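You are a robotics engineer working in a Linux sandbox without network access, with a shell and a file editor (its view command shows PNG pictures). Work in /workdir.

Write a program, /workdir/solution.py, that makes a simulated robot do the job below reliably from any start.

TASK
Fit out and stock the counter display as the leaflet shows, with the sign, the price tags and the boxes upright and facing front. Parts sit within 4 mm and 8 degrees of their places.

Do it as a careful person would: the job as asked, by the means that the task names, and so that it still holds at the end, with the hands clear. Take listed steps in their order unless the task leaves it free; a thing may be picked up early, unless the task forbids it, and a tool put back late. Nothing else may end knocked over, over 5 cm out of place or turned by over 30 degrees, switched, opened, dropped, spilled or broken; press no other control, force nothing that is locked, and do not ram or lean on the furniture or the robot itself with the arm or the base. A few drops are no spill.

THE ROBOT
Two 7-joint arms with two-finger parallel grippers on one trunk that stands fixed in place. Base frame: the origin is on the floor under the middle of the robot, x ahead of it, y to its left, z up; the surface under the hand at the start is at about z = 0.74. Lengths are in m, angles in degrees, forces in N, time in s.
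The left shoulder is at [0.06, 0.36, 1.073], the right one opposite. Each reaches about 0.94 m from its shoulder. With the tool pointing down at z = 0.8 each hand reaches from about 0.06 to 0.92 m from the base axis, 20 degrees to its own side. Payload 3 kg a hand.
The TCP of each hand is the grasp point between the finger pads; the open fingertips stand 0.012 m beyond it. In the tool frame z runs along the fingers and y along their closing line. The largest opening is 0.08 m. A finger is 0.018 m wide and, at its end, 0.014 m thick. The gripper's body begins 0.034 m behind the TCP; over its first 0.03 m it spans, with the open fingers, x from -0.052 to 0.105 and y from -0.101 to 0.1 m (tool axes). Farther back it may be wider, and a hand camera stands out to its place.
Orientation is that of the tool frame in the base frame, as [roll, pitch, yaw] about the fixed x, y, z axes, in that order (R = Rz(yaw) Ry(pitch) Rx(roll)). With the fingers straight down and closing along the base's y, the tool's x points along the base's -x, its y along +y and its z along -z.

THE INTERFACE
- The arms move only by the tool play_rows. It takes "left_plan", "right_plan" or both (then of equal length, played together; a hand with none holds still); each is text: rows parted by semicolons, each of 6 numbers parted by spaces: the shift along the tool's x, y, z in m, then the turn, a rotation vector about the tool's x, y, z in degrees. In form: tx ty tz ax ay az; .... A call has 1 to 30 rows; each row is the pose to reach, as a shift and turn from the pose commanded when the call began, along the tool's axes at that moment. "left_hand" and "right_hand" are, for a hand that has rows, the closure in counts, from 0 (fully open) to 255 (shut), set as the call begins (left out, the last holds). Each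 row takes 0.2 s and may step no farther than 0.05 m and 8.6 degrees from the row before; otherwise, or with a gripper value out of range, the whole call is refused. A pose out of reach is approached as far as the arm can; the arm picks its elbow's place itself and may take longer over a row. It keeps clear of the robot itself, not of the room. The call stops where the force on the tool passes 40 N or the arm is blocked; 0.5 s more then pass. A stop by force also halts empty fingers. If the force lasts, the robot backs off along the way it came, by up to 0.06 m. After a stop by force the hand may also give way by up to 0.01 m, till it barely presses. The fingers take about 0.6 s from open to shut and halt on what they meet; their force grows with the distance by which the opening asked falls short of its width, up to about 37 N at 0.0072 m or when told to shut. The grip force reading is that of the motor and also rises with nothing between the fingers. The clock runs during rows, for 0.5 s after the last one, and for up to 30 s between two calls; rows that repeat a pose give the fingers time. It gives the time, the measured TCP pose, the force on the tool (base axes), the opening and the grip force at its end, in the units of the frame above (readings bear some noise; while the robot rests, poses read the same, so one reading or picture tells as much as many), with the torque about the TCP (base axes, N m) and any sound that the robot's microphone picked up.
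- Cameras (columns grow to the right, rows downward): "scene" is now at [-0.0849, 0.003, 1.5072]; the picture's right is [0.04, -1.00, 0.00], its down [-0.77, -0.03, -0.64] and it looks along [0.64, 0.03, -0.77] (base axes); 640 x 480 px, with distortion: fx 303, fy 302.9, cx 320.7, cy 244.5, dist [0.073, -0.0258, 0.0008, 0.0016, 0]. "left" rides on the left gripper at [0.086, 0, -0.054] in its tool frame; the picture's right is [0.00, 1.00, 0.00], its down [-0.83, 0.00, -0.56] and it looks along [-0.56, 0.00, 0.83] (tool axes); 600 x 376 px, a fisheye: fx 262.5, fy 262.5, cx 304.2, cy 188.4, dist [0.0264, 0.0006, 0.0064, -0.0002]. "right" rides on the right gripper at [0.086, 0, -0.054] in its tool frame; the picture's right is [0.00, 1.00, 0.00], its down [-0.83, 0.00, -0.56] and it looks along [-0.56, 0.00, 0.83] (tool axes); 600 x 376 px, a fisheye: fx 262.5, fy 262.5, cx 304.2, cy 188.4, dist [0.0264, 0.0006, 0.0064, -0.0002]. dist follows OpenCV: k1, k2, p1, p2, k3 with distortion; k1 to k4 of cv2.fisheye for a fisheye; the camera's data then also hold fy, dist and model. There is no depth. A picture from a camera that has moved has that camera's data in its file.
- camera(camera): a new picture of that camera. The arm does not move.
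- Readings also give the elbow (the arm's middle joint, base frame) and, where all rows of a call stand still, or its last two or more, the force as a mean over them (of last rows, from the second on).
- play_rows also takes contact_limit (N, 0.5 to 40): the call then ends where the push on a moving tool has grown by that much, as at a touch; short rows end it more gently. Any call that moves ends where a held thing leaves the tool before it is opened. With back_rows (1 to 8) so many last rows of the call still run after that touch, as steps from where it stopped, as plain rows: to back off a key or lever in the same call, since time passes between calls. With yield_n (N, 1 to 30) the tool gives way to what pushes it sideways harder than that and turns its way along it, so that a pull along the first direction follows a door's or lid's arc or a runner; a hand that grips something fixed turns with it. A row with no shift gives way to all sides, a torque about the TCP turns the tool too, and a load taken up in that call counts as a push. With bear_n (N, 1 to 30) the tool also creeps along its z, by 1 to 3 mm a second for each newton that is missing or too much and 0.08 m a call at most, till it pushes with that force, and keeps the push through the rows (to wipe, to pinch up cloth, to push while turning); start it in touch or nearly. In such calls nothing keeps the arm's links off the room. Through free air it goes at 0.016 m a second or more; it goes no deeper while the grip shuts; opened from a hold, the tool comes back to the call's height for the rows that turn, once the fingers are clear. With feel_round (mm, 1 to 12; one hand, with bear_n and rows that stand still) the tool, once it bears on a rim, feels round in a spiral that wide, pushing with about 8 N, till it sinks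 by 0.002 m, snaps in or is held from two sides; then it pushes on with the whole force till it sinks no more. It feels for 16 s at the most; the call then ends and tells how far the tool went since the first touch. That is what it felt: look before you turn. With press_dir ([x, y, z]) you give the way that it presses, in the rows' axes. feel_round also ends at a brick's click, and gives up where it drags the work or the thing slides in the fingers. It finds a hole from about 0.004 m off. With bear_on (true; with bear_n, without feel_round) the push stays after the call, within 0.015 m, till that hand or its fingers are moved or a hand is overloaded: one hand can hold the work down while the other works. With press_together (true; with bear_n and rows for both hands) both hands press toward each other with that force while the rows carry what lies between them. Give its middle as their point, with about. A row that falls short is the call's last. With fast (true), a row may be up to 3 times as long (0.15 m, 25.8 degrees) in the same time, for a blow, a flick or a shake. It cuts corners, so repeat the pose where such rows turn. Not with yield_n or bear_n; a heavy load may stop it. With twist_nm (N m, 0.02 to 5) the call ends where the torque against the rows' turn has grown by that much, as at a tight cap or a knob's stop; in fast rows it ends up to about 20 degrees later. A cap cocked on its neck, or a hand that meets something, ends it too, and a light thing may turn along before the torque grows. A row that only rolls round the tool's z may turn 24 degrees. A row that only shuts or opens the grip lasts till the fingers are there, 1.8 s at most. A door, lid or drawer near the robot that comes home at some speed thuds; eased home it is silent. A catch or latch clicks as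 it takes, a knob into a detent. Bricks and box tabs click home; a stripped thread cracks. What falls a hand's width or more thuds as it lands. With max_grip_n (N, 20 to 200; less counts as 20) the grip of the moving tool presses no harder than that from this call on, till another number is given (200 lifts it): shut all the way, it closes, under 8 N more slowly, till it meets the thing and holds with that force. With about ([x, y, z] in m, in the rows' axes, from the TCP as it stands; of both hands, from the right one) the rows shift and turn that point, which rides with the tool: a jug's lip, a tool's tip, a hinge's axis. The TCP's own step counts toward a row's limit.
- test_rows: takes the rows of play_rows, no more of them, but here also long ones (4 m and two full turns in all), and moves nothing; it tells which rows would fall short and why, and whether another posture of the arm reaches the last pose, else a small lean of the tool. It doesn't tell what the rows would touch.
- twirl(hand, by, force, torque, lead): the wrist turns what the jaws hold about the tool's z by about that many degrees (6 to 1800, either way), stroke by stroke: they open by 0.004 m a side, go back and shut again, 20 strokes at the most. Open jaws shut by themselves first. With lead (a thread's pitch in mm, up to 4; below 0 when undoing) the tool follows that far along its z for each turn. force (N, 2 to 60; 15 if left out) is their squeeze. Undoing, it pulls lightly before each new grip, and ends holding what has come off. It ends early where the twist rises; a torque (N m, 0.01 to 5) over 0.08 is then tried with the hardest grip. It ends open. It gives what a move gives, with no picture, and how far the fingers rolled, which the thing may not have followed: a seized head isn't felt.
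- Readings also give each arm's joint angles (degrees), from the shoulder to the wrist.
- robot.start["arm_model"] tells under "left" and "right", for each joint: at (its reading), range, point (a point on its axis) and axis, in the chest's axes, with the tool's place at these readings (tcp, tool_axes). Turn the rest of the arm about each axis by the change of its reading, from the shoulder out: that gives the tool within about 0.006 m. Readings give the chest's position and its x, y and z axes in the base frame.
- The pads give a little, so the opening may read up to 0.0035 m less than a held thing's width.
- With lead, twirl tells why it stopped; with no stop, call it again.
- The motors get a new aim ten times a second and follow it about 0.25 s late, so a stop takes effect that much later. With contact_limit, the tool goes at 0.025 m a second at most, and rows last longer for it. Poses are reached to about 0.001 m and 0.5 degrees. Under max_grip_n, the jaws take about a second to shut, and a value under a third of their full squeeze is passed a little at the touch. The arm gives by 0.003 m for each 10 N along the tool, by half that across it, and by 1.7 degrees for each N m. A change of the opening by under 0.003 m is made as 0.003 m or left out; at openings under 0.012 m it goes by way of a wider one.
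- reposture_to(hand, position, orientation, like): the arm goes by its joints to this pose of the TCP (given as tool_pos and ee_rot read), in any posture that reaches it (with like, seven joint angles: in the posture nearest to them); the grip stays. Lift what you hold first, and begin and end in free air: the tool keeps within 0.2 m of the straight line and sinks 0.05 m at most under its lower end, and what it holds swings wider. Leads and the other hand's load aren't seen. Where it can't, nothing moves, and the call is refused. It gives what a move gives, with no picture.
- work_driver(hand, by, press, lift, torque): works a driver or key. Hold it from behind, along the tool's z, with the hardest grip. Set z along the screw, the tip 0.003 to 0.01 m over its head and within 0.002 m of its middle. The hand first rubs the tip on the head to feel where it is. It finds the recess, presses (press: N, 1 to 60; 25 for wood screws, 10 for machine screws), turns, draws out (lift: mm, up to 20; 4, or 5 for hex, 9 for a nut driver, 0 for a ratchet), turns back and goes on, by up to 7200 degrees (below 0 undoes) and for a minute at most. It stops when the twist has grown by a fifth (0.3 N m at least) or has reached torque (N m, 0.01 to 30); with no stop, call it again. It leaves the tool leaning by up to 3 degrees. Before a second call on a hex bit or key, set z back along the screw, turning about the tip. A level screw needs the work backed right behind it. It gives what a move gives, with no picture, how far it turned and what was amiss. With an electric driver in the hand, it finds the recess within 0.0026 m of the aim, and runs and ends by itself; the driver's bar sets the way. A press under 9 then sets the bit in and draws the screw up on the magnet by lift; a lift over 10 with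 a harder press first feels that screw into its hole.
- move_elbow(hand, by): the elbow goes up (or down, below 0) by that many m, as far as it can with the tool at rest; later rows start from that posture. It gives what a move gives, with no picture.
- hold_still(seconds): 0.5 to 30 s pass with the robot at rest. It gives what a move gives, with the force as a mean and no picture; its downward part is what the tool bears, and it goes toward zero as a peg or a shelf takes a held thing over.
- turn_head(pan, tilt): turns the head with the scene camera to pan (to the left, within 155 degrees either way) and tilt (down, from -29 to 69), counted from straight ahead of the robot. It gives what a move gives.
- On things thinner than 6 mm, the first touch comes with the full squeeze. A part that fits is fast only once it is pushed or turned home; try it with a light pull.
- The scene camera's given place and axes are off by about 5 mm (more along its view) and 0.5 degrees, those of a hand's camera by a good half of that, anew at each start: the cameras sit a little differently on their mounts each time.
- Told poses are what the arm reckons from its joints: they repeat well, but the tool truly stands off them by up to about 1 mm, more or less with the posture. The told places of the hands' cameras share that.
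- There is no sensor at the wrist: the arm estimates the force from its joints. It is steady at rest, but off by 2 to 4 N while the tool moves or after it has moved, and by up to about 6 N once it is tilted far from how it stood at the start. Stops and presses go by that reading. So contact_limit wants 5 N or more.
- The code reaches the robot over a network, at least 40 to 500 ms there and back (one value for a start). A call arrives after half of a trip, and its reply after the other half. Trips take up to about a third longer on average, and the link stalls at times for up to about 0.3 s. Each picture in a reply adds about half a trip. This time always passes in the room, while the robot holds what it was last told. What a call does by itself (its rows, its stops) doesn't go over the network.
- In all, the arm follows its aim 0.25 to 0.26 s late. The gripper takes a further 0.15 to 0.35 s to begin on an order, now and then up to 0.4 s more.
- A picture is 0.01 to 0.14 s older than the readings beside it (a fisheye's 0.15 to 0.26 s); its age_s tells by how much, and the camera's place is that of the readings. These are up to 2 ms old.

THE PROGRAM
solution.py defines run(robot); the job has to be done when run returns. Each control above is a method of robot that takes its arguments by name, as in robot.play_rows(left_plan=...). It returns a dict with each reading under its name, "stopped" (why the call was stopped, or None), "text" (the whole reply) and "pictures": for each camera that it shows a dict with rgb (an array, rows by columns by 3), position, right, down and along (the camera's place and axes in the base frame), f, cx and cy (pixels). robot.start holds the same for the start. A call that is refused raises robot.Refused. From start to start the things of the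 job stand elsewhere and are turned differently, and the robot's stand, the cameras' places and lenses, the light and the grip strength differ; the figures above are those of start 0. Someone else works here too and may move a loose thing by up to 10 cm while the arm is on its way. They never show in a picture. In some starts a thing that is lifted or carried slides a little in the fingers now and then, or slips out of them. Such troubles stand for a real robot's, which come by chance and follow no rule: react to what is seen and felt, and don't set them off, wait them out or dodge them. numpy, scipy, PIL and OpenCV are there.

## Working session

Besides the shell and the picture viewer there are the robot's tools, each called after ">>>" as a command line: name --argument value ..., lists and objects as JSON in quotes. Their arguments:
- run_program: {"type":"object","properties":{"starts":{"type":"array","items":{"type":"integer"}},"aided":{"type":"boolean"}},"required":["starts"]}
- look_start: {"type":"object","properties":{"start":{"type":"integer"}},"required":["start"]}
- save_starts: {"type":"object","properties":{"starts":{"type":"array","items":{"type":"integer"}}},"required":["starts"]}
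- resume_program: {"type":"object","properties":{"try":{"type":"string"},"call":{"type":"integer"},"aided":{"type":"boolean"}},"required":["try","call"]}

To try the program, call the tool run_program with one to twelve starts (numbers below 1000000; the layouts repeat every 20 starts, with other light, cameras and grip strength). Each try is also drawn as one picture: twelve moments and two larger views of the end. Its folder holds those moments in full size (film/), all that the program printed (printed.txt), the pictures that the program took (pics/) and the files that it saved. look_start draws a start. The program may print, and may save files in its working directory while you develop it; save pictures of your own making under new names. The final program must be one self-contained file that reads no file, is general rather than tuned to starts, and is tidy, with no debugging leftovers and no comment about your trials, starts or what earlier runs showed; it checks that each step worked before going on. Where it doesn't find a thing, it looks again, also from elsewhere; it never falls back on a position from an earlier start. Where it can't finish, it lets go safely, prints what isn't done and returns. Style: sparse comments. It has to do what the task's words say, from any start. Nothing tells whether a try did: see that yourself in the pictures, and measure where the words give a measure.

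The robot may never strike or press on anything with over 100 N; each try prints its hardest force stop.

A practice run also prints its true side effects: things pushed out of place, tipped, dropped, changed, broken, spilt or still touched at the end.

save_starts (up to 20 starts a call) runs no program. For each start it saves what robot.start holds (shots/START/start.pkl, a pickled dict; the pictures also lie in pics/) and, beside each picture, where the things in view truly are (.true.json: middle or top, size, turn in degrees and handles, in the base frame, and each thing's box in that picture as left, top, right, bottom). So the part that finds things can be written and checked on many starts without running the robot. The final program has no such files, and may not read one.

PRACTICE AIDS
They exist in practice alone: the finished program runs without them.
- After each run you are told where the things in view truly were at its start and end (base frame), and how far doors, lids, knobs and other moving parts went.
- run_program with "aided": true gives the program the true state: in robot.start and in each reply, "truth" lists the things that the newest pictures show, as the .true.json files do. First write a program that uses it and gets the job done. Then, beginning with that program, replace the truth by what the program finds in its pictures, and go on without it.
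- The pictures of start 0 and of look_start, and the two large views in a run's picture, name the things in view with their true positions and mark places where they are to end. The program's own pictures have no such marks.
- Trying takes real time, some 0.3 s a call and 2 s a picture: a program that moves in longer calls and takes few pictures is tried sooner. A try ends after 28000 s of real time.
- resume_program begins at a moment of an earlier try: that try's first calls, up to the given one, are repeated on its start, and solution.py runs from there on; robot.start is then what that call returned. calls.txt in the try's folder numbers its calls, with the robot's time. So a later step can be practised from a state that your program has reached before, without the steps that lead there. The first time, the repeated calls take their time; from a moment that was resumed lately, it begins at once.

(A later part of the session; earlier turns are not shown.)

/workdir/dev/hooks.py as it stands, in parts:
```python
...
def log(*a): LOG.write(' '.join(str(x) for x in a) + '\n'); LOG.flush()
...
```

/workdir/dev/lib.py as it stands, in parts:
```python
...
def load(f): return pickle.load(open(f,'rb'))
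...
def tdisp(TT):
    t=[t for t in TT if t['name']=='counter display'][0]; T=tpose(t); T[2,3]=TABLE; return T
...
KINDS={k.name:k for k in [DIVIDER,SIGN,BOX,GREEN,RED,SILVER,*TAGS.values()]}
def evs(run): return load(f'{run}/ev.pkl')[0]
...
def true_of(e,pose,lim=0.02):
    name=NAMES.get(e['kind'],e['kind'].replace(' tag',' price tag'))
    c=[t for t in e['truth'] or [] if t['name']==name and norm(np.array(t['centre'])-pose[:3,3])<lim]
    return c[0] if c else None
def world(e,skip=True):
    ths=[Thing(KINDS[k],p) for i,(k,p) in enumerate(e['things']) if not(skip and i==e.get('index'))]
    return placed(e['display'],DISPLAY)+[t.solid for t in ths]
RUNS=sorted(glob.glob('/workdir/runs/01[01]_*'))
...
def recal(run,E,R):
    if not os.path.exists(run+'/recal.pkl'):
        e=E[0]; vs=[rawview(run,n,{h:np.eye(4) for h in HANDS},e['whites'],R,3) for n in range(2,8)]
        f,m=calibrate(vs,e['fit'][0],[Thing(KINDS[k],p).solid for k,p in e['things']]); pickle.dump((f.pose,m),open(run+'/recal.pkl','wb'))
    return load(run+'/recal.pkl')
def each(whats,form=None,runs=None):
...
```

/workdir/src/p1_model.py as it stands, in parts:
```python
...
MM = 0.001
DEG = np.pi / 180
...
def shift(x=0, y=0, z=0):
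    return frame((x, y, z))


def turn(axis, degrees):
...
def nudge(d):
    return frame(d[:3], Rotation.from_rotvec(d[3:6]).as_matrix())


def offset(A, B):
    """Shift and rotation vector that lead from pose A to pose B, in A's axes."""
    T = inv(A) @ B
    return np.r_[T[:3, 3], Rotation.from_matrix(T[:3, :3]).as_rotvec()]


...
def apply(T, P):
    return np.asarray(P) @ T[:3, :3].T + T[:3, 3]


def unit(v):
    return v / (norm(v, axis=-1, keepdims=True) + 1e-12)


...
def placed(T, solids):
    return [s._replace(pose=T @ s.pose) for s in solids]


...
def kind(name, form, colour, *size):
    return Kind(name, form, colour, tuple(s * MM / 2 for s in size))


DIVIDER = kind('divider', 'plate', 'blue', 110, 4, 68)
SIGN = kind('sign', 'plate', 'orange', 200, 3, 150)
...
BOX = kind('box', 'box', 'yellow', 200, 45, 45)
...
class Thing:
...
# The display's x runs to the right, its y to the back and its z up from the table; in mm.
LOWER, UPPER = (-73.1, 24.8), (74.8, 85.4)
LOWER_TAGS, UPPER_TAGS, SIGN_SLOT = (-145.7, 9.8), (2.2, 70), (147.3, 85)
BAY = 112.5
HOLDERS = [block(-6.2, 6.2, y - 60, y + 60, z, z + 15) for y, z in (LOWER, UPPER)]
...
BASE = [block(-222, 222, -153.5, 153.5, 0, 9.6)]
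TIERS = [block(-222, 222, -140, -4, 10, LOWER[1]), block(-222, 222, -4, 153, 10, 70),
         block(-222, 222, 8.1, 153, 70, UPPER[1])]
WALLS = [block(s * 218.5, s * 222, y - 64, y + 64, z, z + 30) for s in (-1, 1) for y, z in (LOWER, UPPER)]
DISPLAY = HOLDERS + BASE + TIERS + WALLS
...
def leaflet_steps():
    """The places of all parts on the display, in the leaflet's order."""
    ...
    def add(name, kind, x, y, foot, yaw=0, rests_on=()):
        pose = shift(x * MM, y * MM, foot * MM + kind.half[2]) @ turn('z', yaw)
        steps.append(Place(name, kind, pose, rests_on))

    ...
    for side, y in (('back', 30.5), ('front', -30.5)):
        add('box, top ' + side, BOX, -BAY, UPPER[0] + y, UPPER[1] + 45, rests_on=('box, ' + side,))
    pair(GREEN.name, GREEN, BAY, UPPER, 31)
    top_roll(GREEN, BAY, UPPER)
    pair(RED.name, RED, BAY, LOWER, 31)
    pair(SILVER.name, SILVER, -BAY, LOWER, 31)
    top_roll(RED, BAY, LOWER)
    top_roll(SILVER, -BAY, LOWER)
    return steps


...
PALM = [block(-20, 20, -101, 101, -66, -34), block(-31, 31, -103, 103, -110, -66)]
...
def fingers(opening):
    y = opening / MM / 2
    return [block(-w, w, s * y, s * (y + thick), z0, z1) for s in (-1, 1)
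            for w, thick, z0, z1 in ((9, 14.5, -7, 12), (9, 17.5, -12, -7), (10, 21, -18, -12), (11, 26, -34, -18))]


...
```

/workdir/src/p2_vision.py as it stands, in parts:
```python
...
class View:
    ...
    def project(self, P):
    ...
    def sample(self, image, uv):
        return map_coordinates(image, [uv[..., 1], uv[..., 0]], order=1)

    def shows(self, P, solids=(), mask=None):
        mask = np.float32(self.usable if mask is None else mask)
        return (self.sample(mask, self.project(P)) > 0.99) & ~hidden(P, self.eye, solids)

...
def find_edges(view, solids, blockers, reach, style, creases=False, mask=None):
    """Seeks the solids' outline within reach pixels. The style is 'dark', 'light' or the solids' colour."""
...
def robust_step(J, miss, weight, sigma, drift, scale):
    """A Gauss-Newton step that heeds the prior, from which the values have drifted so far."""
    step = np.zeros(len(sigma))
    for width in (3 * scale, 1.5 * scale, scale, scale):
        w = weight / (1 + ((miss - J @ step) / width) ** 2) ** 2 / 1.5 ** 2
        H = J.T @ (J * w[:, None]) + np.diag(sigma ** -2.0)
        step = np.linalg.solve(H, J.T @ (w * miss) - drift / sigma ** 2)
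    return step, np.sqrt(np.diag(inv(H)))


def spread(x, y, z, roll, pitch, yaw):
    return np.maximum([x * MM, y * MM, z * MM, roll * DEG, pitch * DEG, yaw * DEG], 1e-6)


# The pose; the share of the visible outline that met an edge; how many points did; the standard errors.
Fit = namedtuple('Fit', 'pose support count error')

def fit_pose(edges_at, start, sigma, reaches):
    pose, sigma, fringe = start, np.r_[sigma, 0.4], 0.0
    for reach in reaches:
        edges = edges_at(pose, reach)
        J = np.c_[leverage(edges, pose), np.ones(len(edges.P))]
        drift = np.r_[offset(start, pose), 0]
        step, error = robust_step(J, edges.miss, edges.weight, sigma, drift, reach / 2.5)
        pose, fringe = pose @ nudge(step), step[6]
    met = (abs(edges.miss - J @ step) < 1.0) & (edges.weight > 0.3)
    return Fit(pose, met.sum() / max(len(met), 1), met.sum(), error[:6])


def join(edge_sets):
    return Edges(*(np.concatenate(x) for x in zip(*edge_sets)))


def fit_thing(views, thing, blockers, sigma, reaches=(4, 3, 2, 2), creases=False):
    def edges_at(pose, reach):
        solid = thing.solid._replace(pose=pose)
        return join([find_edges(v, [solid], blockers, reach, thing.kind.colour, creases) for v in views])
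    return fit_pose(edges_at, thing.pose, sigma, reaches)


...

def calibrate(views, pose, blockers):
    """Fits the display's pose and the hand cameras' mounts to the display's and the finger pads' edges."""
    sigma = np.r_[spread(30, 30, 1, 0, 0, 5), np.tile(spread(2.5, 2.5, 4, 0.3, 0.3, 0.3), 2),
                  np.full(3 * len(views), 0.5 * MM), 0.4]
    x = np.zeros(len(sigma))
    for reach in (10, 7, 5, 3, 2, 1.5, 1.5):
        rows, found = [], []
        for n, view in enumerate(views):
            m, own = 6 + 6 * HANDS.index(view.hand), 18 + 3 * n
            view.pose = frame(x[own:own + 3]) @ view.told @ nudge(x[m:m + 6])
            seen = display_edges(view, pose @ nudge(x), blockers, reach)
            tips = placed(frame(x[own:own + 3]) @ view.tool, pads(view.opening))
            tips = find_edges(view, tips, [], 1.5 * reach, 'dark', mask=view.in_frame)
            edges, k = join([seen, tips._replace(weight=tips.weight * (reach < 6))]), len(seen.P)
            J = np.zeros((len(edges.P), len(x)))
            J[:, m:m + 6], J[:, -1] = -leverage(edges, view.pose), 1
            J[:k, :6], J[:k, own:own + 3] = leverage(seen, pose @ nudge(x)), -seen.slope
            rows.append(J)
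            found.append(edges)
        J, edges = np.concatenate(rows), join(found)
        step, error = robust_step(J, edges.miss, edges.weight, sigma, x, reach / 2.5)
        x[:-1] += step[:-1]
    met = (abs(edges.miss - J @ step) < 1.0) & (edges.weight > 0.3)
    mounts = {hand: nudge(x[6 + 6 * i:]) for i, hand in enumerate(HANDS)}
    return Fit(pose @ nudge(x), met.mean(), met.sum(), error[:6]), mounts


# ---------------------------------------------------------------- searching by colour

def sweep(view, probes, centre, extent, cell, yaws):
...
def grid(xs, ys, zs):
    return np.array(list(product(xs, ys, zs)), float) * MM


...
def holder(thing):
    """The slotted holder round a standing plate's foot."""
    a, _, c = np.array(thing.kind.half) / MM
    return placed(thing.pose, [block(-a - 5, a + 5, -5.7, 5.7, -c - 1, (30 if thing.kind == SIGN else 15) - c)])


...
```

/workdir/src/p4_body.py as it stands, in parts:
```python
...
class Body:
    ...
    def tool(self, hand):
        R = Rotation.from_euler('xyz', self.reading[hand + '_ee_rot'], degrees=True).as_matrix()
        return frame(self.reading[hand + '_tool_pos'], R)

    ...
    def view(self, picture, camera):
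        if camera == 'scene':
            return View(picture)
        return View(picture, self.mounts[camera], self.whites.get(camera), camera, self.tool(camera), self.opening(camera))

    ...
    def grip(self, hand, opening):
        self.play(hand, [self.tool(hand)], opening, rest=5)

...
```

View /workdir/tmp/a.png

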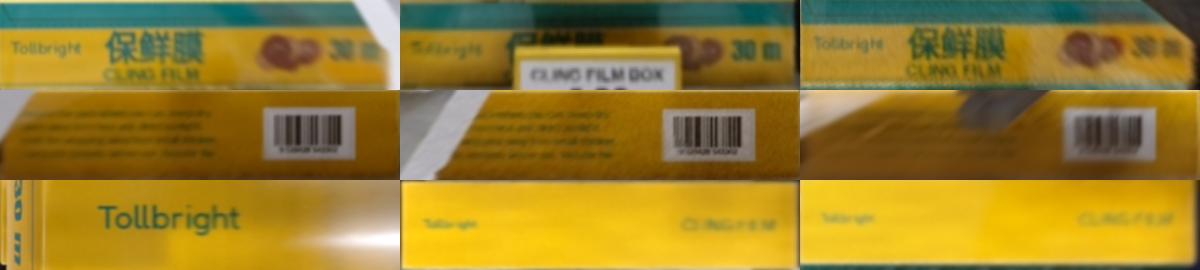

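```bash
cd /workdir; python3 - <<'EOF'
s=open('src/p2_vision.py').read()
old=s[s.index("def fit_thing("):s.index("def calibrate(")]
new='''def fit_thing(views, thing, blockers, sigma, reaches=(5, 4, 3, 2, 2)):
    def edges_at(pose, reach):
        solid = thing.solid._replace(pose=pose)
        return join([find_edges(v, [solid], blockers, reach, thing.kind.colour, thing.kind == BOX) for v in views])
    return fit_pose(edges_at, thing.pose, sigma, reaches)


def refit(views, thing, blockers, sigma, starts=(0, -6, 6)):
    """The best of the fits that start so many mm along the thing."""
    fits = [fit_thing(views, Thing(thing.kind, thing.pose @ shift(x * MM)), blockers, sigma) for x in starts]
    return max(fits, key=lambda fit: fit.support + 0.01 * (fit is fits[0]))


def display_edges(view, pose, blockers, reach):
    blockers = placed(pose, DISPLAY) + blockers
    return join([find_edges(view, placed(pose, HOLDERS + BASE), blockers, reach, 'dark'),
                 find_edges(view, placed(pose, TIERS + WALLS), blockers, reach, 'light')])


def fit_display(view, pose, blockers, focus):
    """The display's pose in this picture, judged mostly by its edges near the point focus."""
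    def edges_at(T, reach):
        edges = display_edges(view, T, blockers, reach)
        return edges._replace(weight=edges.weight * (0.32 + 3 * ramp(norm(edges.P - focus, axis=1), 0.09, 0.04)))
    return fit_pose(edges_at, pose, spread(1.5, 1.5, 0.4, 0, 0, 0.2), (5, 3, 2, 1.5))


'''
s=s.replace(old,new)
s=s.replace('''# ---------------------------------------------------------------- searching by colour
''','''# ---------------------------------------------------------------- prints and held things

def detail(image, blur):
    return cv2.GaussianBlur(image, (0, 0), blur) - cv2.GaussianBlur(image, (0, 0), 2.5 * blur)


def faces_backward(view, thing, blockers):
    """Whether the picture shows that the thing's printed front is on its +y side."""
    a, b, c = np.array(thing.kind.half) / MM
    eye = apply(inv(thing.pose), view.eye)
    heights = (0.55, 0.85) if thing.kind == BOX else (-0.2, 0.65)
    P = apply(thing.pose, grid(np.linspace(-0.7, 0.7, 40) * a, [np.sign(eye[1]) * b], np.linspace(*heights, 20) * c))
    if abs(eye[1]) - b * MM < 0.15 * norm(eye) or view.shows(P, blockers).mean() < 0.9:
        return False
    red, green, blue = (view.sample(view.rgb[..., k], view.project(P)).reshape(40, 20) + 0.03 for k in range(3))
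    if thing.kind == BOX:
        printed = ramp(np.median(green / red), 0.85, 1.0)
    else:
        printed = ramp(abs(detail(np.log(red + green + (3 if thing.kind == SIGN else 1) * blue), 0.8)).mean(), 0.008, 0.014)
    return printed == (eye[1] > 0)


def fit_held_plate(view, kind, grip, sigma):
    """Fits a plate that is seen edge-on between the fingers; its sides tell only its sideways place."""
    hand, side = placed(view.tool, fingers(view.opening) + PALM), view.tool[:3, 1]

    def edges_at(T, reach):
        edges = find_edges(view, [Thing(kind, T @ inv(grip)).solid], hand, reach, kind.colour, mask=view.in_frame)
        across = abs(unit(edges.slope) @ side) > 0.7
        slope = np.where(across[:, None], np.outer(edges.slope @ side, side), edges.slope)
        return edges._replace(slope=slope, weight=edges.weight * np.where(across, 0.3, 1))
    return inv(fit_pose(edges_at, view.tool, sigma, (14, 9, 5, 3, 2)).pose @ inv(grip)) @ view.tool


def slide(before, after, kind, grip):
    """How a held box or roll has moved in the tool's frame between two pictures, and how well its print matched."""
    a, b, c = np.array(kind.half) / MM
    ends = grid((-a, a), *[np.arange(-0.8 * b, 0.8 * b, 1.2)] * 2)
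    top = grid(np.arange(3 - a, a - 3, 1.2), np.arange(-0.65 * b, 0.65 * b, 1.2), [c])
    if kind.form == 'roll':
        top[:, 2] = np.sqrt(top[:, 2] ** 2 - top[:, 1] ** 2)
    held = Thing(kind, inv(grip) @ turn('x', np.arctan2(grip[1, 2], -grip[2, 2]) / DEG))
    P = apply(held.pose, np.r_[ends[norm(ends[:, 1:], axis=1) < 0.8 * b * MM], top])
    P = P[before.shows(apply(before.tool, P), placed(before.tool, [held.solid])) & (P[:, 0] > -0.015)]

    def print_at(view, blur, Q):
        red, green, blue = np.moveaxis(view.rgb.clip(0.03, 1.1), -1, 0)
        layers = np.log(red + green + blue), 3 * (red - green) / (red + green + blue)
        uv = view.project(apply(view.tool, Q))
        return np.concatenate([view.sample(np.tanh(4 * detail(layer, blur)), uv) for layer in layers], -1)

    rng, best = np.random.default_rng(0), np.zeros(3)
    for blur, count, size in ((6, 1500, 1), (3, 400, 0.3), (1.5, 300, 0.1), (1.5, 200, 0.03)):
        interest = abs(print_at(before, blur, P)).reshape(2, -1).sum(0) + 0.05
        Q = P[rng.choice(len(P), 400, p=interest / interest.sum())]
        X = np.r_[[best, 0 * best], best + rng.normal(size=(count, 3)) * size * [5, 4, 5]]
        moves = np.array([nudge([x * MM, 0, z * MM, 0, pitch * DEG, 0]) for x, z, pitch in X])
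        match = unit(print_at(after, blur, Q @ moves[:, :3, :3].transpose(0, 2, 1) + moves[:, None, :3, 3]))
        match = match @ unit(print_at(before, blur, Q))
        k = (match - 0.01 * norm(X, axis=1)).argmax()
        best = X[k]
    return moves[k], match[k]


# ---------------------------------------------------------------- searching by colour
''')
open('src/p2_vision.py','w').write(s)
EOF
cat > tmp/u18.py <<'EOF'
exec(open('/workdir/dev/lib.py').read())
import warnings; warnings.simplefilter('ignore')
U=np.array([MM]*3+[DEG]*3)
def show(res,f):
    for key,r in sorted(res.items()):
        r=np.array(r); print('%-12s'%(key,),len(r),*f(r))
nm=lambda k:k.name if k.name[-3:]!='tag' else 'tag'
if 'near' in sys.argv:
  res={}
  for e,v in each(('near',)):
    k=KINDS[e['kind']]; t=Thing(k,e['pose']); bl=world(e)+(holder(t) if k.form=='plate' else [])
    f=fit_thing([v],t,bl,spread(1.5,2,0.3,0,0,1),(10,7,4,3,2)); tr=true_of(e,f.pose)
    c=np.array(tr['centre']) if tr else np.full(3,np.nan); ax=v.tool[:3,:2]/MM
    t2=Thing(k,t.pose@shift(0,0.012,0)); t3=Thing(k,t.pose@shift(0.03,0,0))
    res.setdefault(nm(k),[]).append(np.r_[(c-t.pose[:3,3])@ax,(c-f.pose[:3,3])@ax,(f.pose[:3,3]-t.pose[:3,3])@ax,f.support,[fit_thing([v],x,bl,spread(1.5,2,0.3,0,0,1),(10,7,4,3,2)).support for x in (t2,t3)]])
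  show(res,lambda r:(np.nanmean(r,0)[:6].round(1),np.nanstd(r,0)[:6].round(1),np.nanmax(abs(r),0)[:6].round(1),r[:,6].min().round(2),r[:,7:].max(0)))
if 'face' in sys.argv:
  res={}; ramp0=ramp
  for e,v in each(('pre','post'),('plate','box')):
    for i,(kn,pose) in enumerate(e['things']):
        k=KINDS[kn]
        if k.form=='roll' or k==DIVIDER or norm(pose[:3,3]-v.eye)>0.3 or (k==BOX and i!=e['index']): continue
        t=Thing(k,e['fit'][0] if i==e['index'] else pose); got=[]
        def ramp(x,a,b): got.append(x); return ramp0(x,a,b)
        bl=placed(e['display'],DISPLAY)+[Thing(KINDS[a],p).solid for j,(a,p) in enumerate(e['things']) if j!=i]
        r=faces_backward(v,t,bl); ramp=ramp0
        if got: res.setdefault((nm(k),int(np.sign(apply(inv(t.pose),v.eye)[1])),i==e['index']),[]).append([got[0],r])
  show(res,lambda r:('%.4f %.4f'%(r[:,0].min(),r[:,0].max()),r[:,1].sum()))
if 'hover' in sys.argv:
  res={}
  for e,v in each(('hover',)):
    k=KINDS[e['kind']]; g=e['grip']; D=e['display']; Dt=tdisp(e['E'][0]['truth']); T0=v.reading@inv(g)
    T=v.tool@inv(fit_held_plate(v,k,g,spread(4,1,0.7,0.3,0.7,0.3))) if k.form=='plate' else T0
    end=apply(T,[[k.half[0],0,-k.half[2]-.02],[-k.half[0],0,-k.half[2]-.02]]); end=end[(end@v.tool[:3,0]).argmax()]
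    fd=fit_display(v,D,world(e)[len(DISPLAY):]+[Thing(k,T).solid._replace(half=np.array(k.half)+2*MM)],end)
    tr=true_of(e,T); c=np.array(tr['centre']) if tr else np.full(3,np.nan); ax=v.tool[:3,:2]/MM
    dd=(apply(fd.pose@inv(D),T[:3,3])-T[:3,3]); dt=(Dt[:3,3]-D[:3,3])*[1,1,0]
    res.setdefault(nm(k),[]).append(np.r_[(c-T0[:3,3]-dt)@ax,(c-T[:3,3]-dt+dd*[1,1,0])@ax,(T[:3,3]-T0[:3,3])@ax,dd@ax,fd.support,fd.count])
  show(res,lambda r:(np.nanmean(r,0)[:8].round(1),np.nanstd(r,0)[:8].round(1),np.nanmax(abs(r),0)[:4].round(1),r[:,8:].min(0)))
if 'slide' in sys.argv:
  res={}
  for (e0,v0),(e1,v1) in zip(each(('gripped',),('box','roll')),each(('hover',),('box','roll'))):
    k=KINDS[e0['kind']]; g=e0['grip']; S,n=slide(v0,v1,k,g); x=(offset(np.eye(4),S)/U)[[0,2,4]]
    rs=np.random.default_rng(e0['pic']).normal(size=3)*[4,3,4]
    v1.tool=v1.tool@inv(nudge([rs[0]*MM,0,rs[1]*MM,0,rs[2]*DEG,0])); S2,n2=slide(v0,v1,k,g); x2=(offset(np.eye(4),S2)/U)[[0,2,4]]
    res.setdefault(k.name,[]).append(np.r_[x,x2-rs-x,n,n2])
    if abs(x).max()>1.6 or abs(x2-rs-x).max()>3: print(e0['run'][-2:],e1['pic'],k.name,x,'%.2f %.2f'%(n,n2),x2-rs-x)
  show(res,lambda r:(np.sqrt((r**2).mean(0)).round(1),r[:,6].min().round(2)))
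EOF
python3 tmp/u18.py near face hover slide
```

```text
box          28 [ 0.4  0.4  0.6  0.7 -0.2 -0.2] [0.5 0.6 0.6 0.5 0.5 0.3] [1.2 1.6 1.7 1.8 1.  0.8] 0.73 [0.43 0.75]
divider      14 [0.8 0.1 0.6 0.1 0.3 0. ] [0.9 0.7 1.  0.7 0.4 0.5] [2.3 1.7 2.4 1.4 0.7 1.2] 0.99 [0.61 0.86]
green roll   21 [ nan  nan  nan  nan -1.1 -0. ] [nan nan nan nan 1.3 0.4] [nan nan nan nan 4.3 0.8] 0.75 [0.63 0.77]
red roll     21 [ 1.3  0.4  0.9  0.2 -0.6  0.1] [1.  0.7 0.9 0.5 1.5 0.3] [2.4 1.4 2.4 1.  3.8 0.6] 0.55 [0.18 0.76]
sign         7 [ 0.6 -0.2  0.7  0.1 -0.2 -0.2] [0.6 0.9 0.8 0.7 0.4 0.5] [1.6 1.6 2.6 1.2 1.  1. ] 0.96 [0.54 0.92]
silver roll  21 [ 0.1  0.1  1.8  0.1 -1.7  0. ] [1.5 0.7 1.5 0.7 1.5 0.3] [3.2 1.8 5.3 1.9 3.5 0.7] 0.65 [0.44 0.83]
tag          28 [ 0.6  0.2  0.3  0.3  0.3 -0.1] [0.9 0.9 1.1 0.8 0.3 0.4] [2.  2.1 2.1 1.8 1.1 1. ] 0.96 [0.33 0.92]
('box', -1, True) 49 0.8417 1.1339 1.0
('box', 1, True) 6 0.7674 0.8130 0.0
('sign', -1, False) 1 0.0337 0.0337 0.0
('sign', -1, True) 12 0.0328 0.0473 0.0
('sign', 1, False) 7 0.0023 0.0063 0.0
('sign', 1, True) 2 0.0027 0.0029 0.0
('tag', -1, False) 12 0.0232 0.1167 0.0
('tag', -1, True) 56 0.0454 0.0851 0.0
('tag', 1, False) 25 0.0032 0.0122 0.0
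box          28 [ 0.7 -0.2 -0.6  0.2  0.   0.  -1.3  0.4] [0.6 0.6 0.9 0.9 0.  0.  0.7 0.4] [2.1 1.5 2.8 1.9] [  0.31 204.  ]
divider      14 [ 1.   0.   0.4 -0.  -0.  -0.1 -0.7 -0.2] [0.6 0.6 0.4 0.4 1.1 0.6 0.6 0.7] [2.2 1.1 1.  0.8] [  0.42 622.  ]
green roll   21 [ nan  nan  nan  nan  0.   0.  -0.6 -0.3] [nan nan nan nan 0.  0.  0.9 0.6] [nan nan nan nan] [  0.28 257.  ]
red roll     21 [ 0.9  0.1  0.8  0.9  0.   0.  -0.6 -0.1] [0.6 0.5 1.1 1.1 0.  0.  0.8 0.7] [1.6 1.1 2.9 2.5] [  0.43 260.  ]
sign         7 [ 1.  -0.2 -0.1 -0.6 -0.   0.1 -1.2 -0.3] [0.8 0.6 0.4 1.  0.6 0.5 0.4 0.5] [2.  1.4 1.1 2.4] [  0.57 299.  ]
silver roll  21 [ 0.2 -0.3 -0.4 -0.1  0.   0.  -0.6  0.3] [1.8 0.7 1.7 1.  0.  0.  0.9 0.5] [3.  1.7 4.4 2.2] [ 0.42 42.  ]
tag          28 [ 0.7  0.1 -0.   0.  -0.2 -0.2 -0.9 -0.3] [0.6 0.9 0.9 0.6 0.5 0.6 1.  0.7] [1.6 2.5 2.6 1.2] [  0.36 167.  ]
13 107 red roll [0.22 0.15 3.69] 0.81 0.83 [0.05 0.3  0.37]
41 59 box [-0.15 -0.5  -1.11] 0.85 0.81 [ 0.92 -4.15 -3.87]
41 65 box [ 0.02 -0.06 -0.28] 0.79 0.52 [ 5.46 -0.24  6.64]
41 71 box [-0.07 -0.13 -0.24] 0.84 0.70 [-4.01 -1.79 -9.2 ]
41 131 silver roll [ 0.01  0.05 -0.03] 0.79 0.63 [-0.51  5.18  1.29]
42 71 box [0. 0. 0.] 0.91 0.53 [-3.07 -1.88 -9.86]
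42 131 silver roll [ 0.06 -0.01 -0.04] 0.50 0.53 [3.39 3.11 2.68]
43 83 green roll [-1.14  6.4   4.6 ] 0.38 0.35 [0.7  0.07 2.64]
43 119 silver roll [-0.53  0.2   4.36] 0.85 0.82 [0.31 1.18 1.91]
44 65 box [ 0.19 -0.03  0.07] 0.89 0.86 [-1.06  3.59  3.11]
44 77 box [0. 0. 0.] 0.95 0.38 [10.97 -3.41  2.37]
44 113 silver roll [-0.02  0.21  1.64] 0.77 0.78 [-0.12  0.3   0.42]
44 131 silver roll [ 0.05 -0.04  0.06] 0.83 0.69 [-0.58  4.66  1.55]
45 131 silver roll [-0.02 -0.04 -0.01] 0.71 0.32 [-6.25  0.14  0.06]
46 89 green roll [-0.68 -0.84  0.99] 0.38 0.28 [-1.22 -0.18 -3.35]
46 113 silver roll [ 0.21 -0.25 -0.24] 0.34 0.25 [ 6.85 -0.44  5.64]
box          28 [0.1 0.1 0.2 2.6 1.7 3.3 0.9 0.9] 0.79
green roll   21 [0.5 1.5 1.1 0.7 0.8 1.2 0.7 0.7] 0.38
red roll     21 [0.1 0.2 0.8 0.2 0.4 0.5 0.8 0.8] 0.59
silver roll  21 [0.2 0.2 1.1 2.2 1.8 1.6 0.8 0.8] 0.34
```

```bash
cd /workdir; cat > tmp/u19.py <<'EOF'
exec(open('/workdir/dev/lib.py').read())
res={}; steps=leaflet_steps(); S=[]
for run in RUNS:
    E=evs(run); D=load(run+'/recal.pkl')[0]; Dt=tdisp(E[0]['truth']); Dt[:3,:3]=D[:3,:3]
    for p,e in zip(steps,[e for e in E if e['what']=='post']):
        tr=true_of(e,D@p.pose,0.01)
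        if tr: res.setdefault(p.name,[]).append(apply(inv(Dt),tr['centre'])/MM-p.pose[:3,3]/MM)
for k,r in res.items(): print('%-20s'%k,len(r),np.mean(r,0).round(1),np.std(r,0).round(1))
def fit_display(view, pose, blockers, focus):
    def edges_at(T, reach):
        edges = display_edges(view, T, blockers, reach)
        return edges._replace(weight=edges.weight * (1 + 5 * ramp(norm(edges.P - focus, axis=1), 0.09, 0.04)))
    return fit_pose(edges_at, pose, spread(1.5, 1.5, 0.4, 0, 0, 0.2), (5, 3, 2, 1.5))
rng=np.random.default_rng(0); res={}
for e,v in each(('hover','post'),runs=RUNS[:4]):
    k=KINDS[e['kind']]; D=e['display']; T=v.reading@inv(e['grip']) if 'grip' in e else e['pose']; bl=world(e)[len(DISPLAY):]+[Thing(k,T).solid]
    a=rng.uniform(0,6.3); r=rng.uniform(0.015,0.1)
    res.setdefault((e['what'],k.form),[]).append([fit_display(v,X,bl,T[:3,3]).support for X in (D,shift(r*np.cos(a),r*np.sin(a))@D)])
for k,r in sorted(res.items()): print(k,np.percentile(r,[0,10,50,90,100],axis=0).T.round(2).tolist())
EOF
python3 tmp/u19.py
```

```text
upper divider        7 [ 0.  -0.3 -0.4] [0.3 0.7 0. ]
lower divider        7 [-0.2 -0.8 -0.8] [0.4 1.  0. ]
sign                 6 [-0.3 -0.3 -0. ] [0.8 1.  0. ]
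yellow tag           7 [-0.9 -0.7 -1. ] [0.4 0.6 0. ]
green tag            7 [ 0.3 -0.7 -1. ] [0.5 0.6 0. ]
white tag            7 [-0.5 -0.7 -1.8] [0.6 0.6 0. ]
red tag              7 [-0.1 -0.8 -1.8] [0.4 0.6 0. ]
box, back            7 [-0.4 -0.1 -0.9] [0.6 0.8 0. ]
box, front           7 [-0.3 -0.  -0.9] [0.5 0.7 0. ]
box, top back        7 [-0.4 -0.1 -0.9] [0.7 0.7 0. ]
box, top front       7 [-0.8 -0.  -0.9] [0.9 0.7 0. ]
red roll, back       6 [ 1.  -0.9 -0.8] [0.7 0.5 0. ]
silver roll, back    7 [ 0.2  0.2 -0.8] [1.8 0.7 0. ]
silver roll, front   7 [-0.9 -0.6 -0.8] [1.5 0.6 0. ]
silver roll, top     7 [-0.9  0.  -1.4] [1.1 0.2 0.5]
red roll, top        1 [ 0.3 -0.1 -0.8] [0. 0. 0.]
('hover', 'box') [[0.34, 0.46, 0.55, 0.67, 0.73], [0.07, 0.1, 0.19, 0.37, 0.43]]
('hover', 'plate') [[0.52, 0.65, 0.74, 0.86, 0.88], [0.01, 0.09, 0.18, 0.25, 0.46]]
('hover', 'roll') [[0.47, 0.49, 0.61, 0.71, 0.79], [0.0, 0.02, 0.15, 0.32, 0.43]]
('post', 'box') [[0.72, 0.74, 0.82, 0.87, 0.88], [0.13, 0.15, 0.23, 0.29, 0.35]]
('post', 'plate') [[0.51, 0.6, 0.75, 0.85, 0.87], [0.07, 0.15, 0.23, 0.34, 0.62]]
('post', 'roll') [[0.51, 0.59, 0.74, 0.8, 0.9], [0.03, 0.1, 0.22, 0.44, 0.6]]
```

```bash
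cd /workdir; python3 - <<'EOF'
s=open('src/p1_model.py').read()
s=s.replace("LOWER, UPPER = (-73.1, 24.8), (74.8, 85.4)\n","LOWER, UPPER = (-73.1, 24.8), (74.8, 85.4)\n")
s=s.replace("""        pose = shift(x * MM, y * MM, foot * MM + kind.half[2]) @ turn('z', yaw)""","""        pose = shift(x * MM, y * MM, (foot - 0.8) * MM + kind.half[2]) @ turn('z', yaw)""")
open('src/p1_model.py','w').write(s)
s=open('src/p2_vision.py').read()
s=s.replace("""(0.32 + 3 * ramp(norm(edges.P - focus, axis=1), 0.09, 0.04))""","""(1 + 5 * ramp(norm(edges.P - focus, axis=1), 0.09, 0.04))""")
s=s.replace("ramp(abs(detail(np.log(red + green + (3 if thing.kind == SIGN else 1) * blue), 0.8)).mean(), 0.008, 0.014)","ramp(abs(detail(np.log(red + green + (3 if thing.kind == SIGN else 1) * blue), 0.8)).mean(), 0.013, 0.022)")
s=s.replace("((6, 1500, 1), (3, 400, 0.3), (1.5, 300, 0.1), (1.5, 200, 0.03))","((6, 1500, 1), (4, 800, 0.6), (3, 400, 0.25), (1.5, 300, 0.1), (1.5, 200, 0.03))")
s=s.replace("""# The pose; the share of the visible outline that met an edge; how many points did; the standard errors.
Fit = namedtuple('Fit', 'pose support count error')""","""# The pose; the share of the visible outline that met an edge; how many points did; that share at the ends.
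Fit = namedtuple('Fit', 'pose support count ends')""")
s=s.replace("""        step, error = robust_step(J, edges.miss, edges.weight, sigma, drift, reach / 2.5)""","""        step = robust_step(J, edges.miss, edges.weight, sigma, drift, reach / 2.5)""")
s=s.replace("""    return Fit(pose, met.sum() / max(len(met), 1), met.sum(), error[:6])""","""    ends = abs(unit(edges.slope) @ pose[:3, 0]) > 0.4
    return Fit(pose, met.sum() / max(len(met), 1), met.sum(), (met[ends].sum() + 1) / (ends.sum() + 1))""")
s=s.replace("    return step, np.sqrt(np.diag(inv(H)))\n","    return step\n")
s=s.replace("        step, error = robust_step(J, edges.miss, edges.weight, sigma, x, reach / 2.5)","        step = robust_step(J, edges.miss, edges.weight, sigma, x, reach / 2.5)")
s=s.replace("    return Fit(pose @ nudge(x), met.mean(), met.sum(), error[:6]), mounts","    return Fit(pose @ nudge(x), met.mean(), met.sum(), 1), mounts")
open('src/p2_vision.py','w').write(s)
EOF
cat > tmp/u20.py <<'EOF'
exec(open('/workdir/dev/lib.py').read())
res={}
for e,v in each(('near','gripped','pre','post'),('box','roll')):
    k=KINDS[e['kind']]; t=Thing(k,e['fit'][0] if 'fit' in e else e['pose']); bl=world(e)
    if e['what'] in('pre','post'): F=lambda x: fit_thing([v],x,bl,spread(4,4,0.5,0,0.3,3))
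    else: F=lambda x: fit_thing([v],x,bl,spread(2,2,0.5,0,0,1),(10,7,4,3,2))
    f=F(t); g=[F(Thing(k,t.pose@shift(d))) for d in (-0.03,-0.012,0.012,0.03)]
    g=[x for x in g if abs(offset(f.pose,x.pose)[0])>0.005]
    res.setdefault((e['what'],k.name),[[],[],[]]); r=res[e['what'],k.name]; r[0].append(f.support); r[1].append(f.ends); r[2]+=[x.ends for x in g]
for k,r in sorted(res.items()): print(k,np.percentile(r[0],[0,10,50]),np.percentile(r[1],[0,10,50]),np.percentile(r[2],[50,80,95]))
EOF
python3 tmp/u20.py
```

```text
('gripped', 'box') [0.75 0.81 0.92] [0.7  0.79 0.95] [0.16 0.38 1.  ]
('gripped', 'green roll') [0.44 0.5  0.73] [0.01 0.56 0.78] [0.12 0.23 1.  ]
('gripped', 'red roll') [0.32 0.36 0.49] [0.43 0.48 0.56] [0.07 0.19 1.  ]
('gripped', 'silver roll') [0.53 0.7  0.78] [0.21 0.57 0.87] [0.09 0.48 1.  ]
('near', 'box') [0.72 0.81 0.93] [0.59 0.75 0.91] [0.11 0.33 0.53]
('near', 'green roll') [0.76 0.79 0.87] [0.64 0.89 0.95] [0.2  0.37 0.77]
('near', 'red roll') [0.47 0.68 0.83] [0.36 0.42 0.92] [0.2  0.34 0.54]
('near', 'silver roll') [0.63 0.72 0.89] [0.25 0.39 0.93] [0.16 0.28 0.52]
('post', 'box') [0.76 0.85 0.91] [0.84 0.99 1.  ] [0.11 0.18 0.25]
('post', 'green roll') [0.55 0.57 0.73] [0.54 0.65 0.95] [0.23 0.33 0.63]
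('post', 'red roll') [0.56 0.68 0.74] [0.89 0.97 1.  ] [0.45 0.63 0.73]
('post', 'silver roll') [0.45 0.61 0.78] [0.67 0.77 0.85] [0.21 0.3  0.37]
('pre', 'box') [0.74 0.78 0.97] [1. 1. 1.] [0.22 0.29 0.52]
('pre', 'green roll') [0.84 0.87 0.93] [0.86 0.92 0.97] [0.16 0.26 0.32]
('pre', 'red roll') [0.85 0.88 0.93] [0.9  0.93 1.  ] [0.44 0.63 0.7 ]
('pre', 'silver roll') [0.91 0.92 0.98] [0.67 0.82 1.  ] [0.15 0.21 0.43]
```

```bash
cd /workdir && ls && ls src dev && wc -l src/* && cat build.sh && cat src/p1_model.py
```

```text
build.sh
data
dev
pics
runs
shots
solution.py
src
start0
tmp
dev:
anom.py
ba.py
base.py
cal4.pkl
fit4.pkl
fitdisp.py
hooks.py
lib.py
mont.py
ortho.py
show.py

src:
p1_model.py
p2_vision.py
p3_plan.py
p4_body.py
p5_job.py
  188 src/p1_model.py
  459 src/p2_vision.py
  211 src/p3_plan.py
  142 src/p4_body.py
  195 src/p5_job.py
 1195 total
#!/bin/sh
# build.sh dev|final
cd /workdir
if [ "$1" = final ]; then cat src/p*.py | grep -v '#DEV' > solution.py; else cat src/p*.py dev/hooks.py > solution.py; fi
python3 -m py_compile solution.py && rm -rf __pycache__; wc -l solution.py
"""Fits out and stocks the counter display as its leaflet shows."""
from collections import namedtuple
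from itertools import product

import cv2
import numpy as np
from numpy.linalg import inv, norm
from scipy.ndimage import gaussian_filter1d, map_coordinates
from scipy.spatial.transform import Rotation

MM = 0.001
DEG = np.pi / 180
TABLE = 0.74
OPEN = 0.08
HANDS = ('left', 'right')


# ---------------------------------------------------------------- geometry

def frame(p=(0, 0, 0), R=np.eye(3)):
    T = np.eye(4)
    T[:3, :3], T[:3, 3] = R, p
    return T


def shift(x=0, y=0, z=0):
    return frame((x, y, z))


def turn(axis, degrees):
    i = 'xyz'.index(axis)
    j, k = (i + 1) % 3, (i + 2) % 3
    T = np.eye(4)
    T[j, j] = T[k, k] = np.cos(degrees * DEG)
    T[k, j] = np.sin(degrees * DEG)
    T[j, k] = -T[k, j]
    return T


def nudge(d):
    return frame(d[:3], Rotation.from_rotvec(d[3:6]).as_matrix())


def offset(A, B):
    """Shift and rotation vector that lead from pose A to pose B, in A's axes."""
    T = inv(A) @ B
    return np.r_[T[:3, 3], Rotation.from_matrix(T[:3, :3]).as_rotvec()]


def blend(A, B, t):
    return A @ nudge(offset(A, B) * t)


def apply(T, P):
    return np.asarray(P) @ T[:3, :3].T + T[:3, 3]


def unit(v):
    return v / (norm(v, axis=-1, keepdims=True) + 1e-12)


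def heading(T):
    return np.arctan2(T[1, 0], T[0, 0]) / DEG


def level(T):
    return shift(*T[:3, 3]) @ turn('z', heading(T))


DOWN = turn('y', 180)

# A box, or if round a cylinder along its x axis.
Solid = namedtuple('Solid', 'pose half round', defaults=[False])


def block(x0, x1, y0, y1, z0, z1):
    lo, hi = np.array([x0, y0, z0]) * MM, np.array([x1, y1, z1]) * MM
    return Solid(frame((lo + hi) / 2), abs(hi - lo) / 2)


def placed(T, solids):
    return [s._replace(pose=T @ s.pose) for s in solids]


# ---------------------------------------------------------------- the kit
# A thing's x runs along it, its z up, and its printed front faces -y.

Kind = namedtuple('Kind', 'name form colour half')


def kind(name, form, colour, *size):
    return Kind(name, form, colour, tuple(s * MM / 2 for s in size))


DIVIDER = kind('divider', 'plate', 'blue', 110, 4, 68)
SIGN = kind('sign', 'plate', 'orange', 200, 3, 150)
TAGS = {c: kind(c + ' tag', 'plate', c, 72, 3, 58) for c in ('yellow', 'green', 'white', 'red')}
BOX = kind('box', 'box', 'yellow', 200, 45, 45)
GREEN, RED, SILVER = (kind(c + ' roll', 'roll', c, 200, 46, 46) for c in ('green', 'red', 'silver'))
BEVEL = 4 * MM


class Thing:
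    def __init__(self, kind, pose):
        self.kind, self.pose = kind, pose

    @property
    def solid(self):
        return Solid(self.pose, np.array(self.kind.half), self.kind.form == 'roll')


# The display's x runs to the right, its y to the back and its z up from the table; in mm.
LOWER, UPPER = (-73.1, 24.8), (74.8, 85.4)
LOWER_TAGS, UPPER_TAGS, SIGN_SLOT = (-145.7, 9.8), (2.2, 70), (147.3, 85)
BAY = 112.5

HOLDERS = [block(-6.2, 6.2, y - 60, y + 60, z, z + 15) for y, z in (LOWER, UPPER)]
HOLDERS += [block(x - 41, x + 41, y - 5.7, y + 5.7, z, z + 15)
            for x in (-BAY, BAY) for y, z in (LOWER_TAGS, UPPER_TAGS)]
HOLDERS += [block(-105, 105, SIGN_SLOT[0] - 5.6, SIGN_SLOT[0] + 5.6, 85, 114.6)]
BASE = [block(-222, 222, -153.5, 153.5, 0, 9.6)]
TIERS = [block(-222, 222, -140, -4, 10, LOWER[1]), block(-222, 222, -4, 153, 10, 70),
         block(-222, 222, 8.1, 153, 70, UPPER[1])]
WALLS = [block(s * 218.5, s * 222, y - 64, y + 64, z, z + 30) for s in (-1, 1) for y, z in (LOWER, UPPER)]
DISPLAY = HOLDERS + BASE + TIERS + WALLS

LEAFLET = Solid(turn('x', -27.5) @ shift(z=0.15), np.array([0.21, 0.005, 0.15]))

Place = namedtuple('Place', 'name kind pose rests_on')


def leaflet_steps():
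    """The places of all parts on the display, in the leaflet's order."""
    steps = []

    def add(name, kind, x, y, foot, yaw=0, rests_on=()):
        pose = shift(x * MM, y * MM, (foot - 0.8) * MM + kind.half[2]) @ turn('z', yaw)
        steps.append(Place(name, kind, pose, rests_on))

    def pair(name, kind, x, tier, spread):
        add(name + ', back', kind, x, tier[0] + spread, tier[1])
        add(name + ', front', kind, x, tier[0] - spread, tier[1])

    def top_roll(kind, x, tier):
        add(kind.name + ', top', kind, x, tier[0], tier[1] + 34,
            rests_on=(kind.name + ', back', kind.name + ', front'))

    add('upper divider', DIVIDER, 0, *UPPER, yaw=90)
    add('lower divider', DIVIDER, 0, *LOWER, yaw=90)
    add('sign', SIGN, 0, *SIGN_SLOT)
    for colour, x, row in (('yellow', -BAY, UPPER_TAGS), ('green', BAY, UPPER_TAGS),
                           ('white', -BAY, LOWER_TAGS), ('red', BAY, LOWER_TAGS)):
        add(colour + ' tag', TAGS[colour], x, *row)
    pair('box', BOX, -BAY, UPPER, 30.5)
    for side, y in (('back', 30.5), ('front', -30.5)):
        add('box, top ' + side, BOX, -BAY, UPPER[0] + y, UPPER[1] + 45, rests_on=('box, ' + side,))
    pair(GREEN.name, GREEN, BAY, UPPER, 31)
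    top_roll(GREEN, BAY, UPPER)
    pair(RED.name, RED, BAY, LOWER, 31)
    pair(SILVER.name, SILVER, -BAY, LOWER, 31)
    top_roll(RED, BAY, LOWER)
    top_roll(SILVER, -BAY, LOWER)
    return steps


# ---------------------------------------------------------------- the hand

CAMERA = frame((0.086, 0, -0.054), np.array([[0, 1, 0], [-0.8264, 0, -0.563], [-0.563, 0, 0.8264]]).T)
PALM = [block(-20, 20, -101, 101, -66, -34), block(-31, 31, -103, 103, -110, -66)]
WRIST = [block(20, 113, -16, 16, -110, -45), block(-53, -20, -16, 16, -85, -45),
         block(-26, 26, -103, 103, -155, -110), block(-26, 26, -46, 46, -260, -110),
         block(-38, 38, -37, 37, -260, -110), block(-46, 46, -26, 26, -260, -110)]


def fingers(opening):
    y = opening / MM / 2
    return [block(-w, w, s * y, s * (y + thick), z0, z1) for s in (-1, 1)
            for w, thick, z0, z1 in ((9, 14.5, -7, 12), (9, 17.5, -12, -7), (10, 21, -18, -12), (11, 26, -34, -18))]


def pads(opening):
    y = opening / MM / 2
    return [block(-8.4, 8.6, s * (y - 0.2), s * (y + 8.9), -4.8, 11) for s in (-1, 1)]


def hand_solids(opening):
    return fingers(opening) + PALM + WRIST
```

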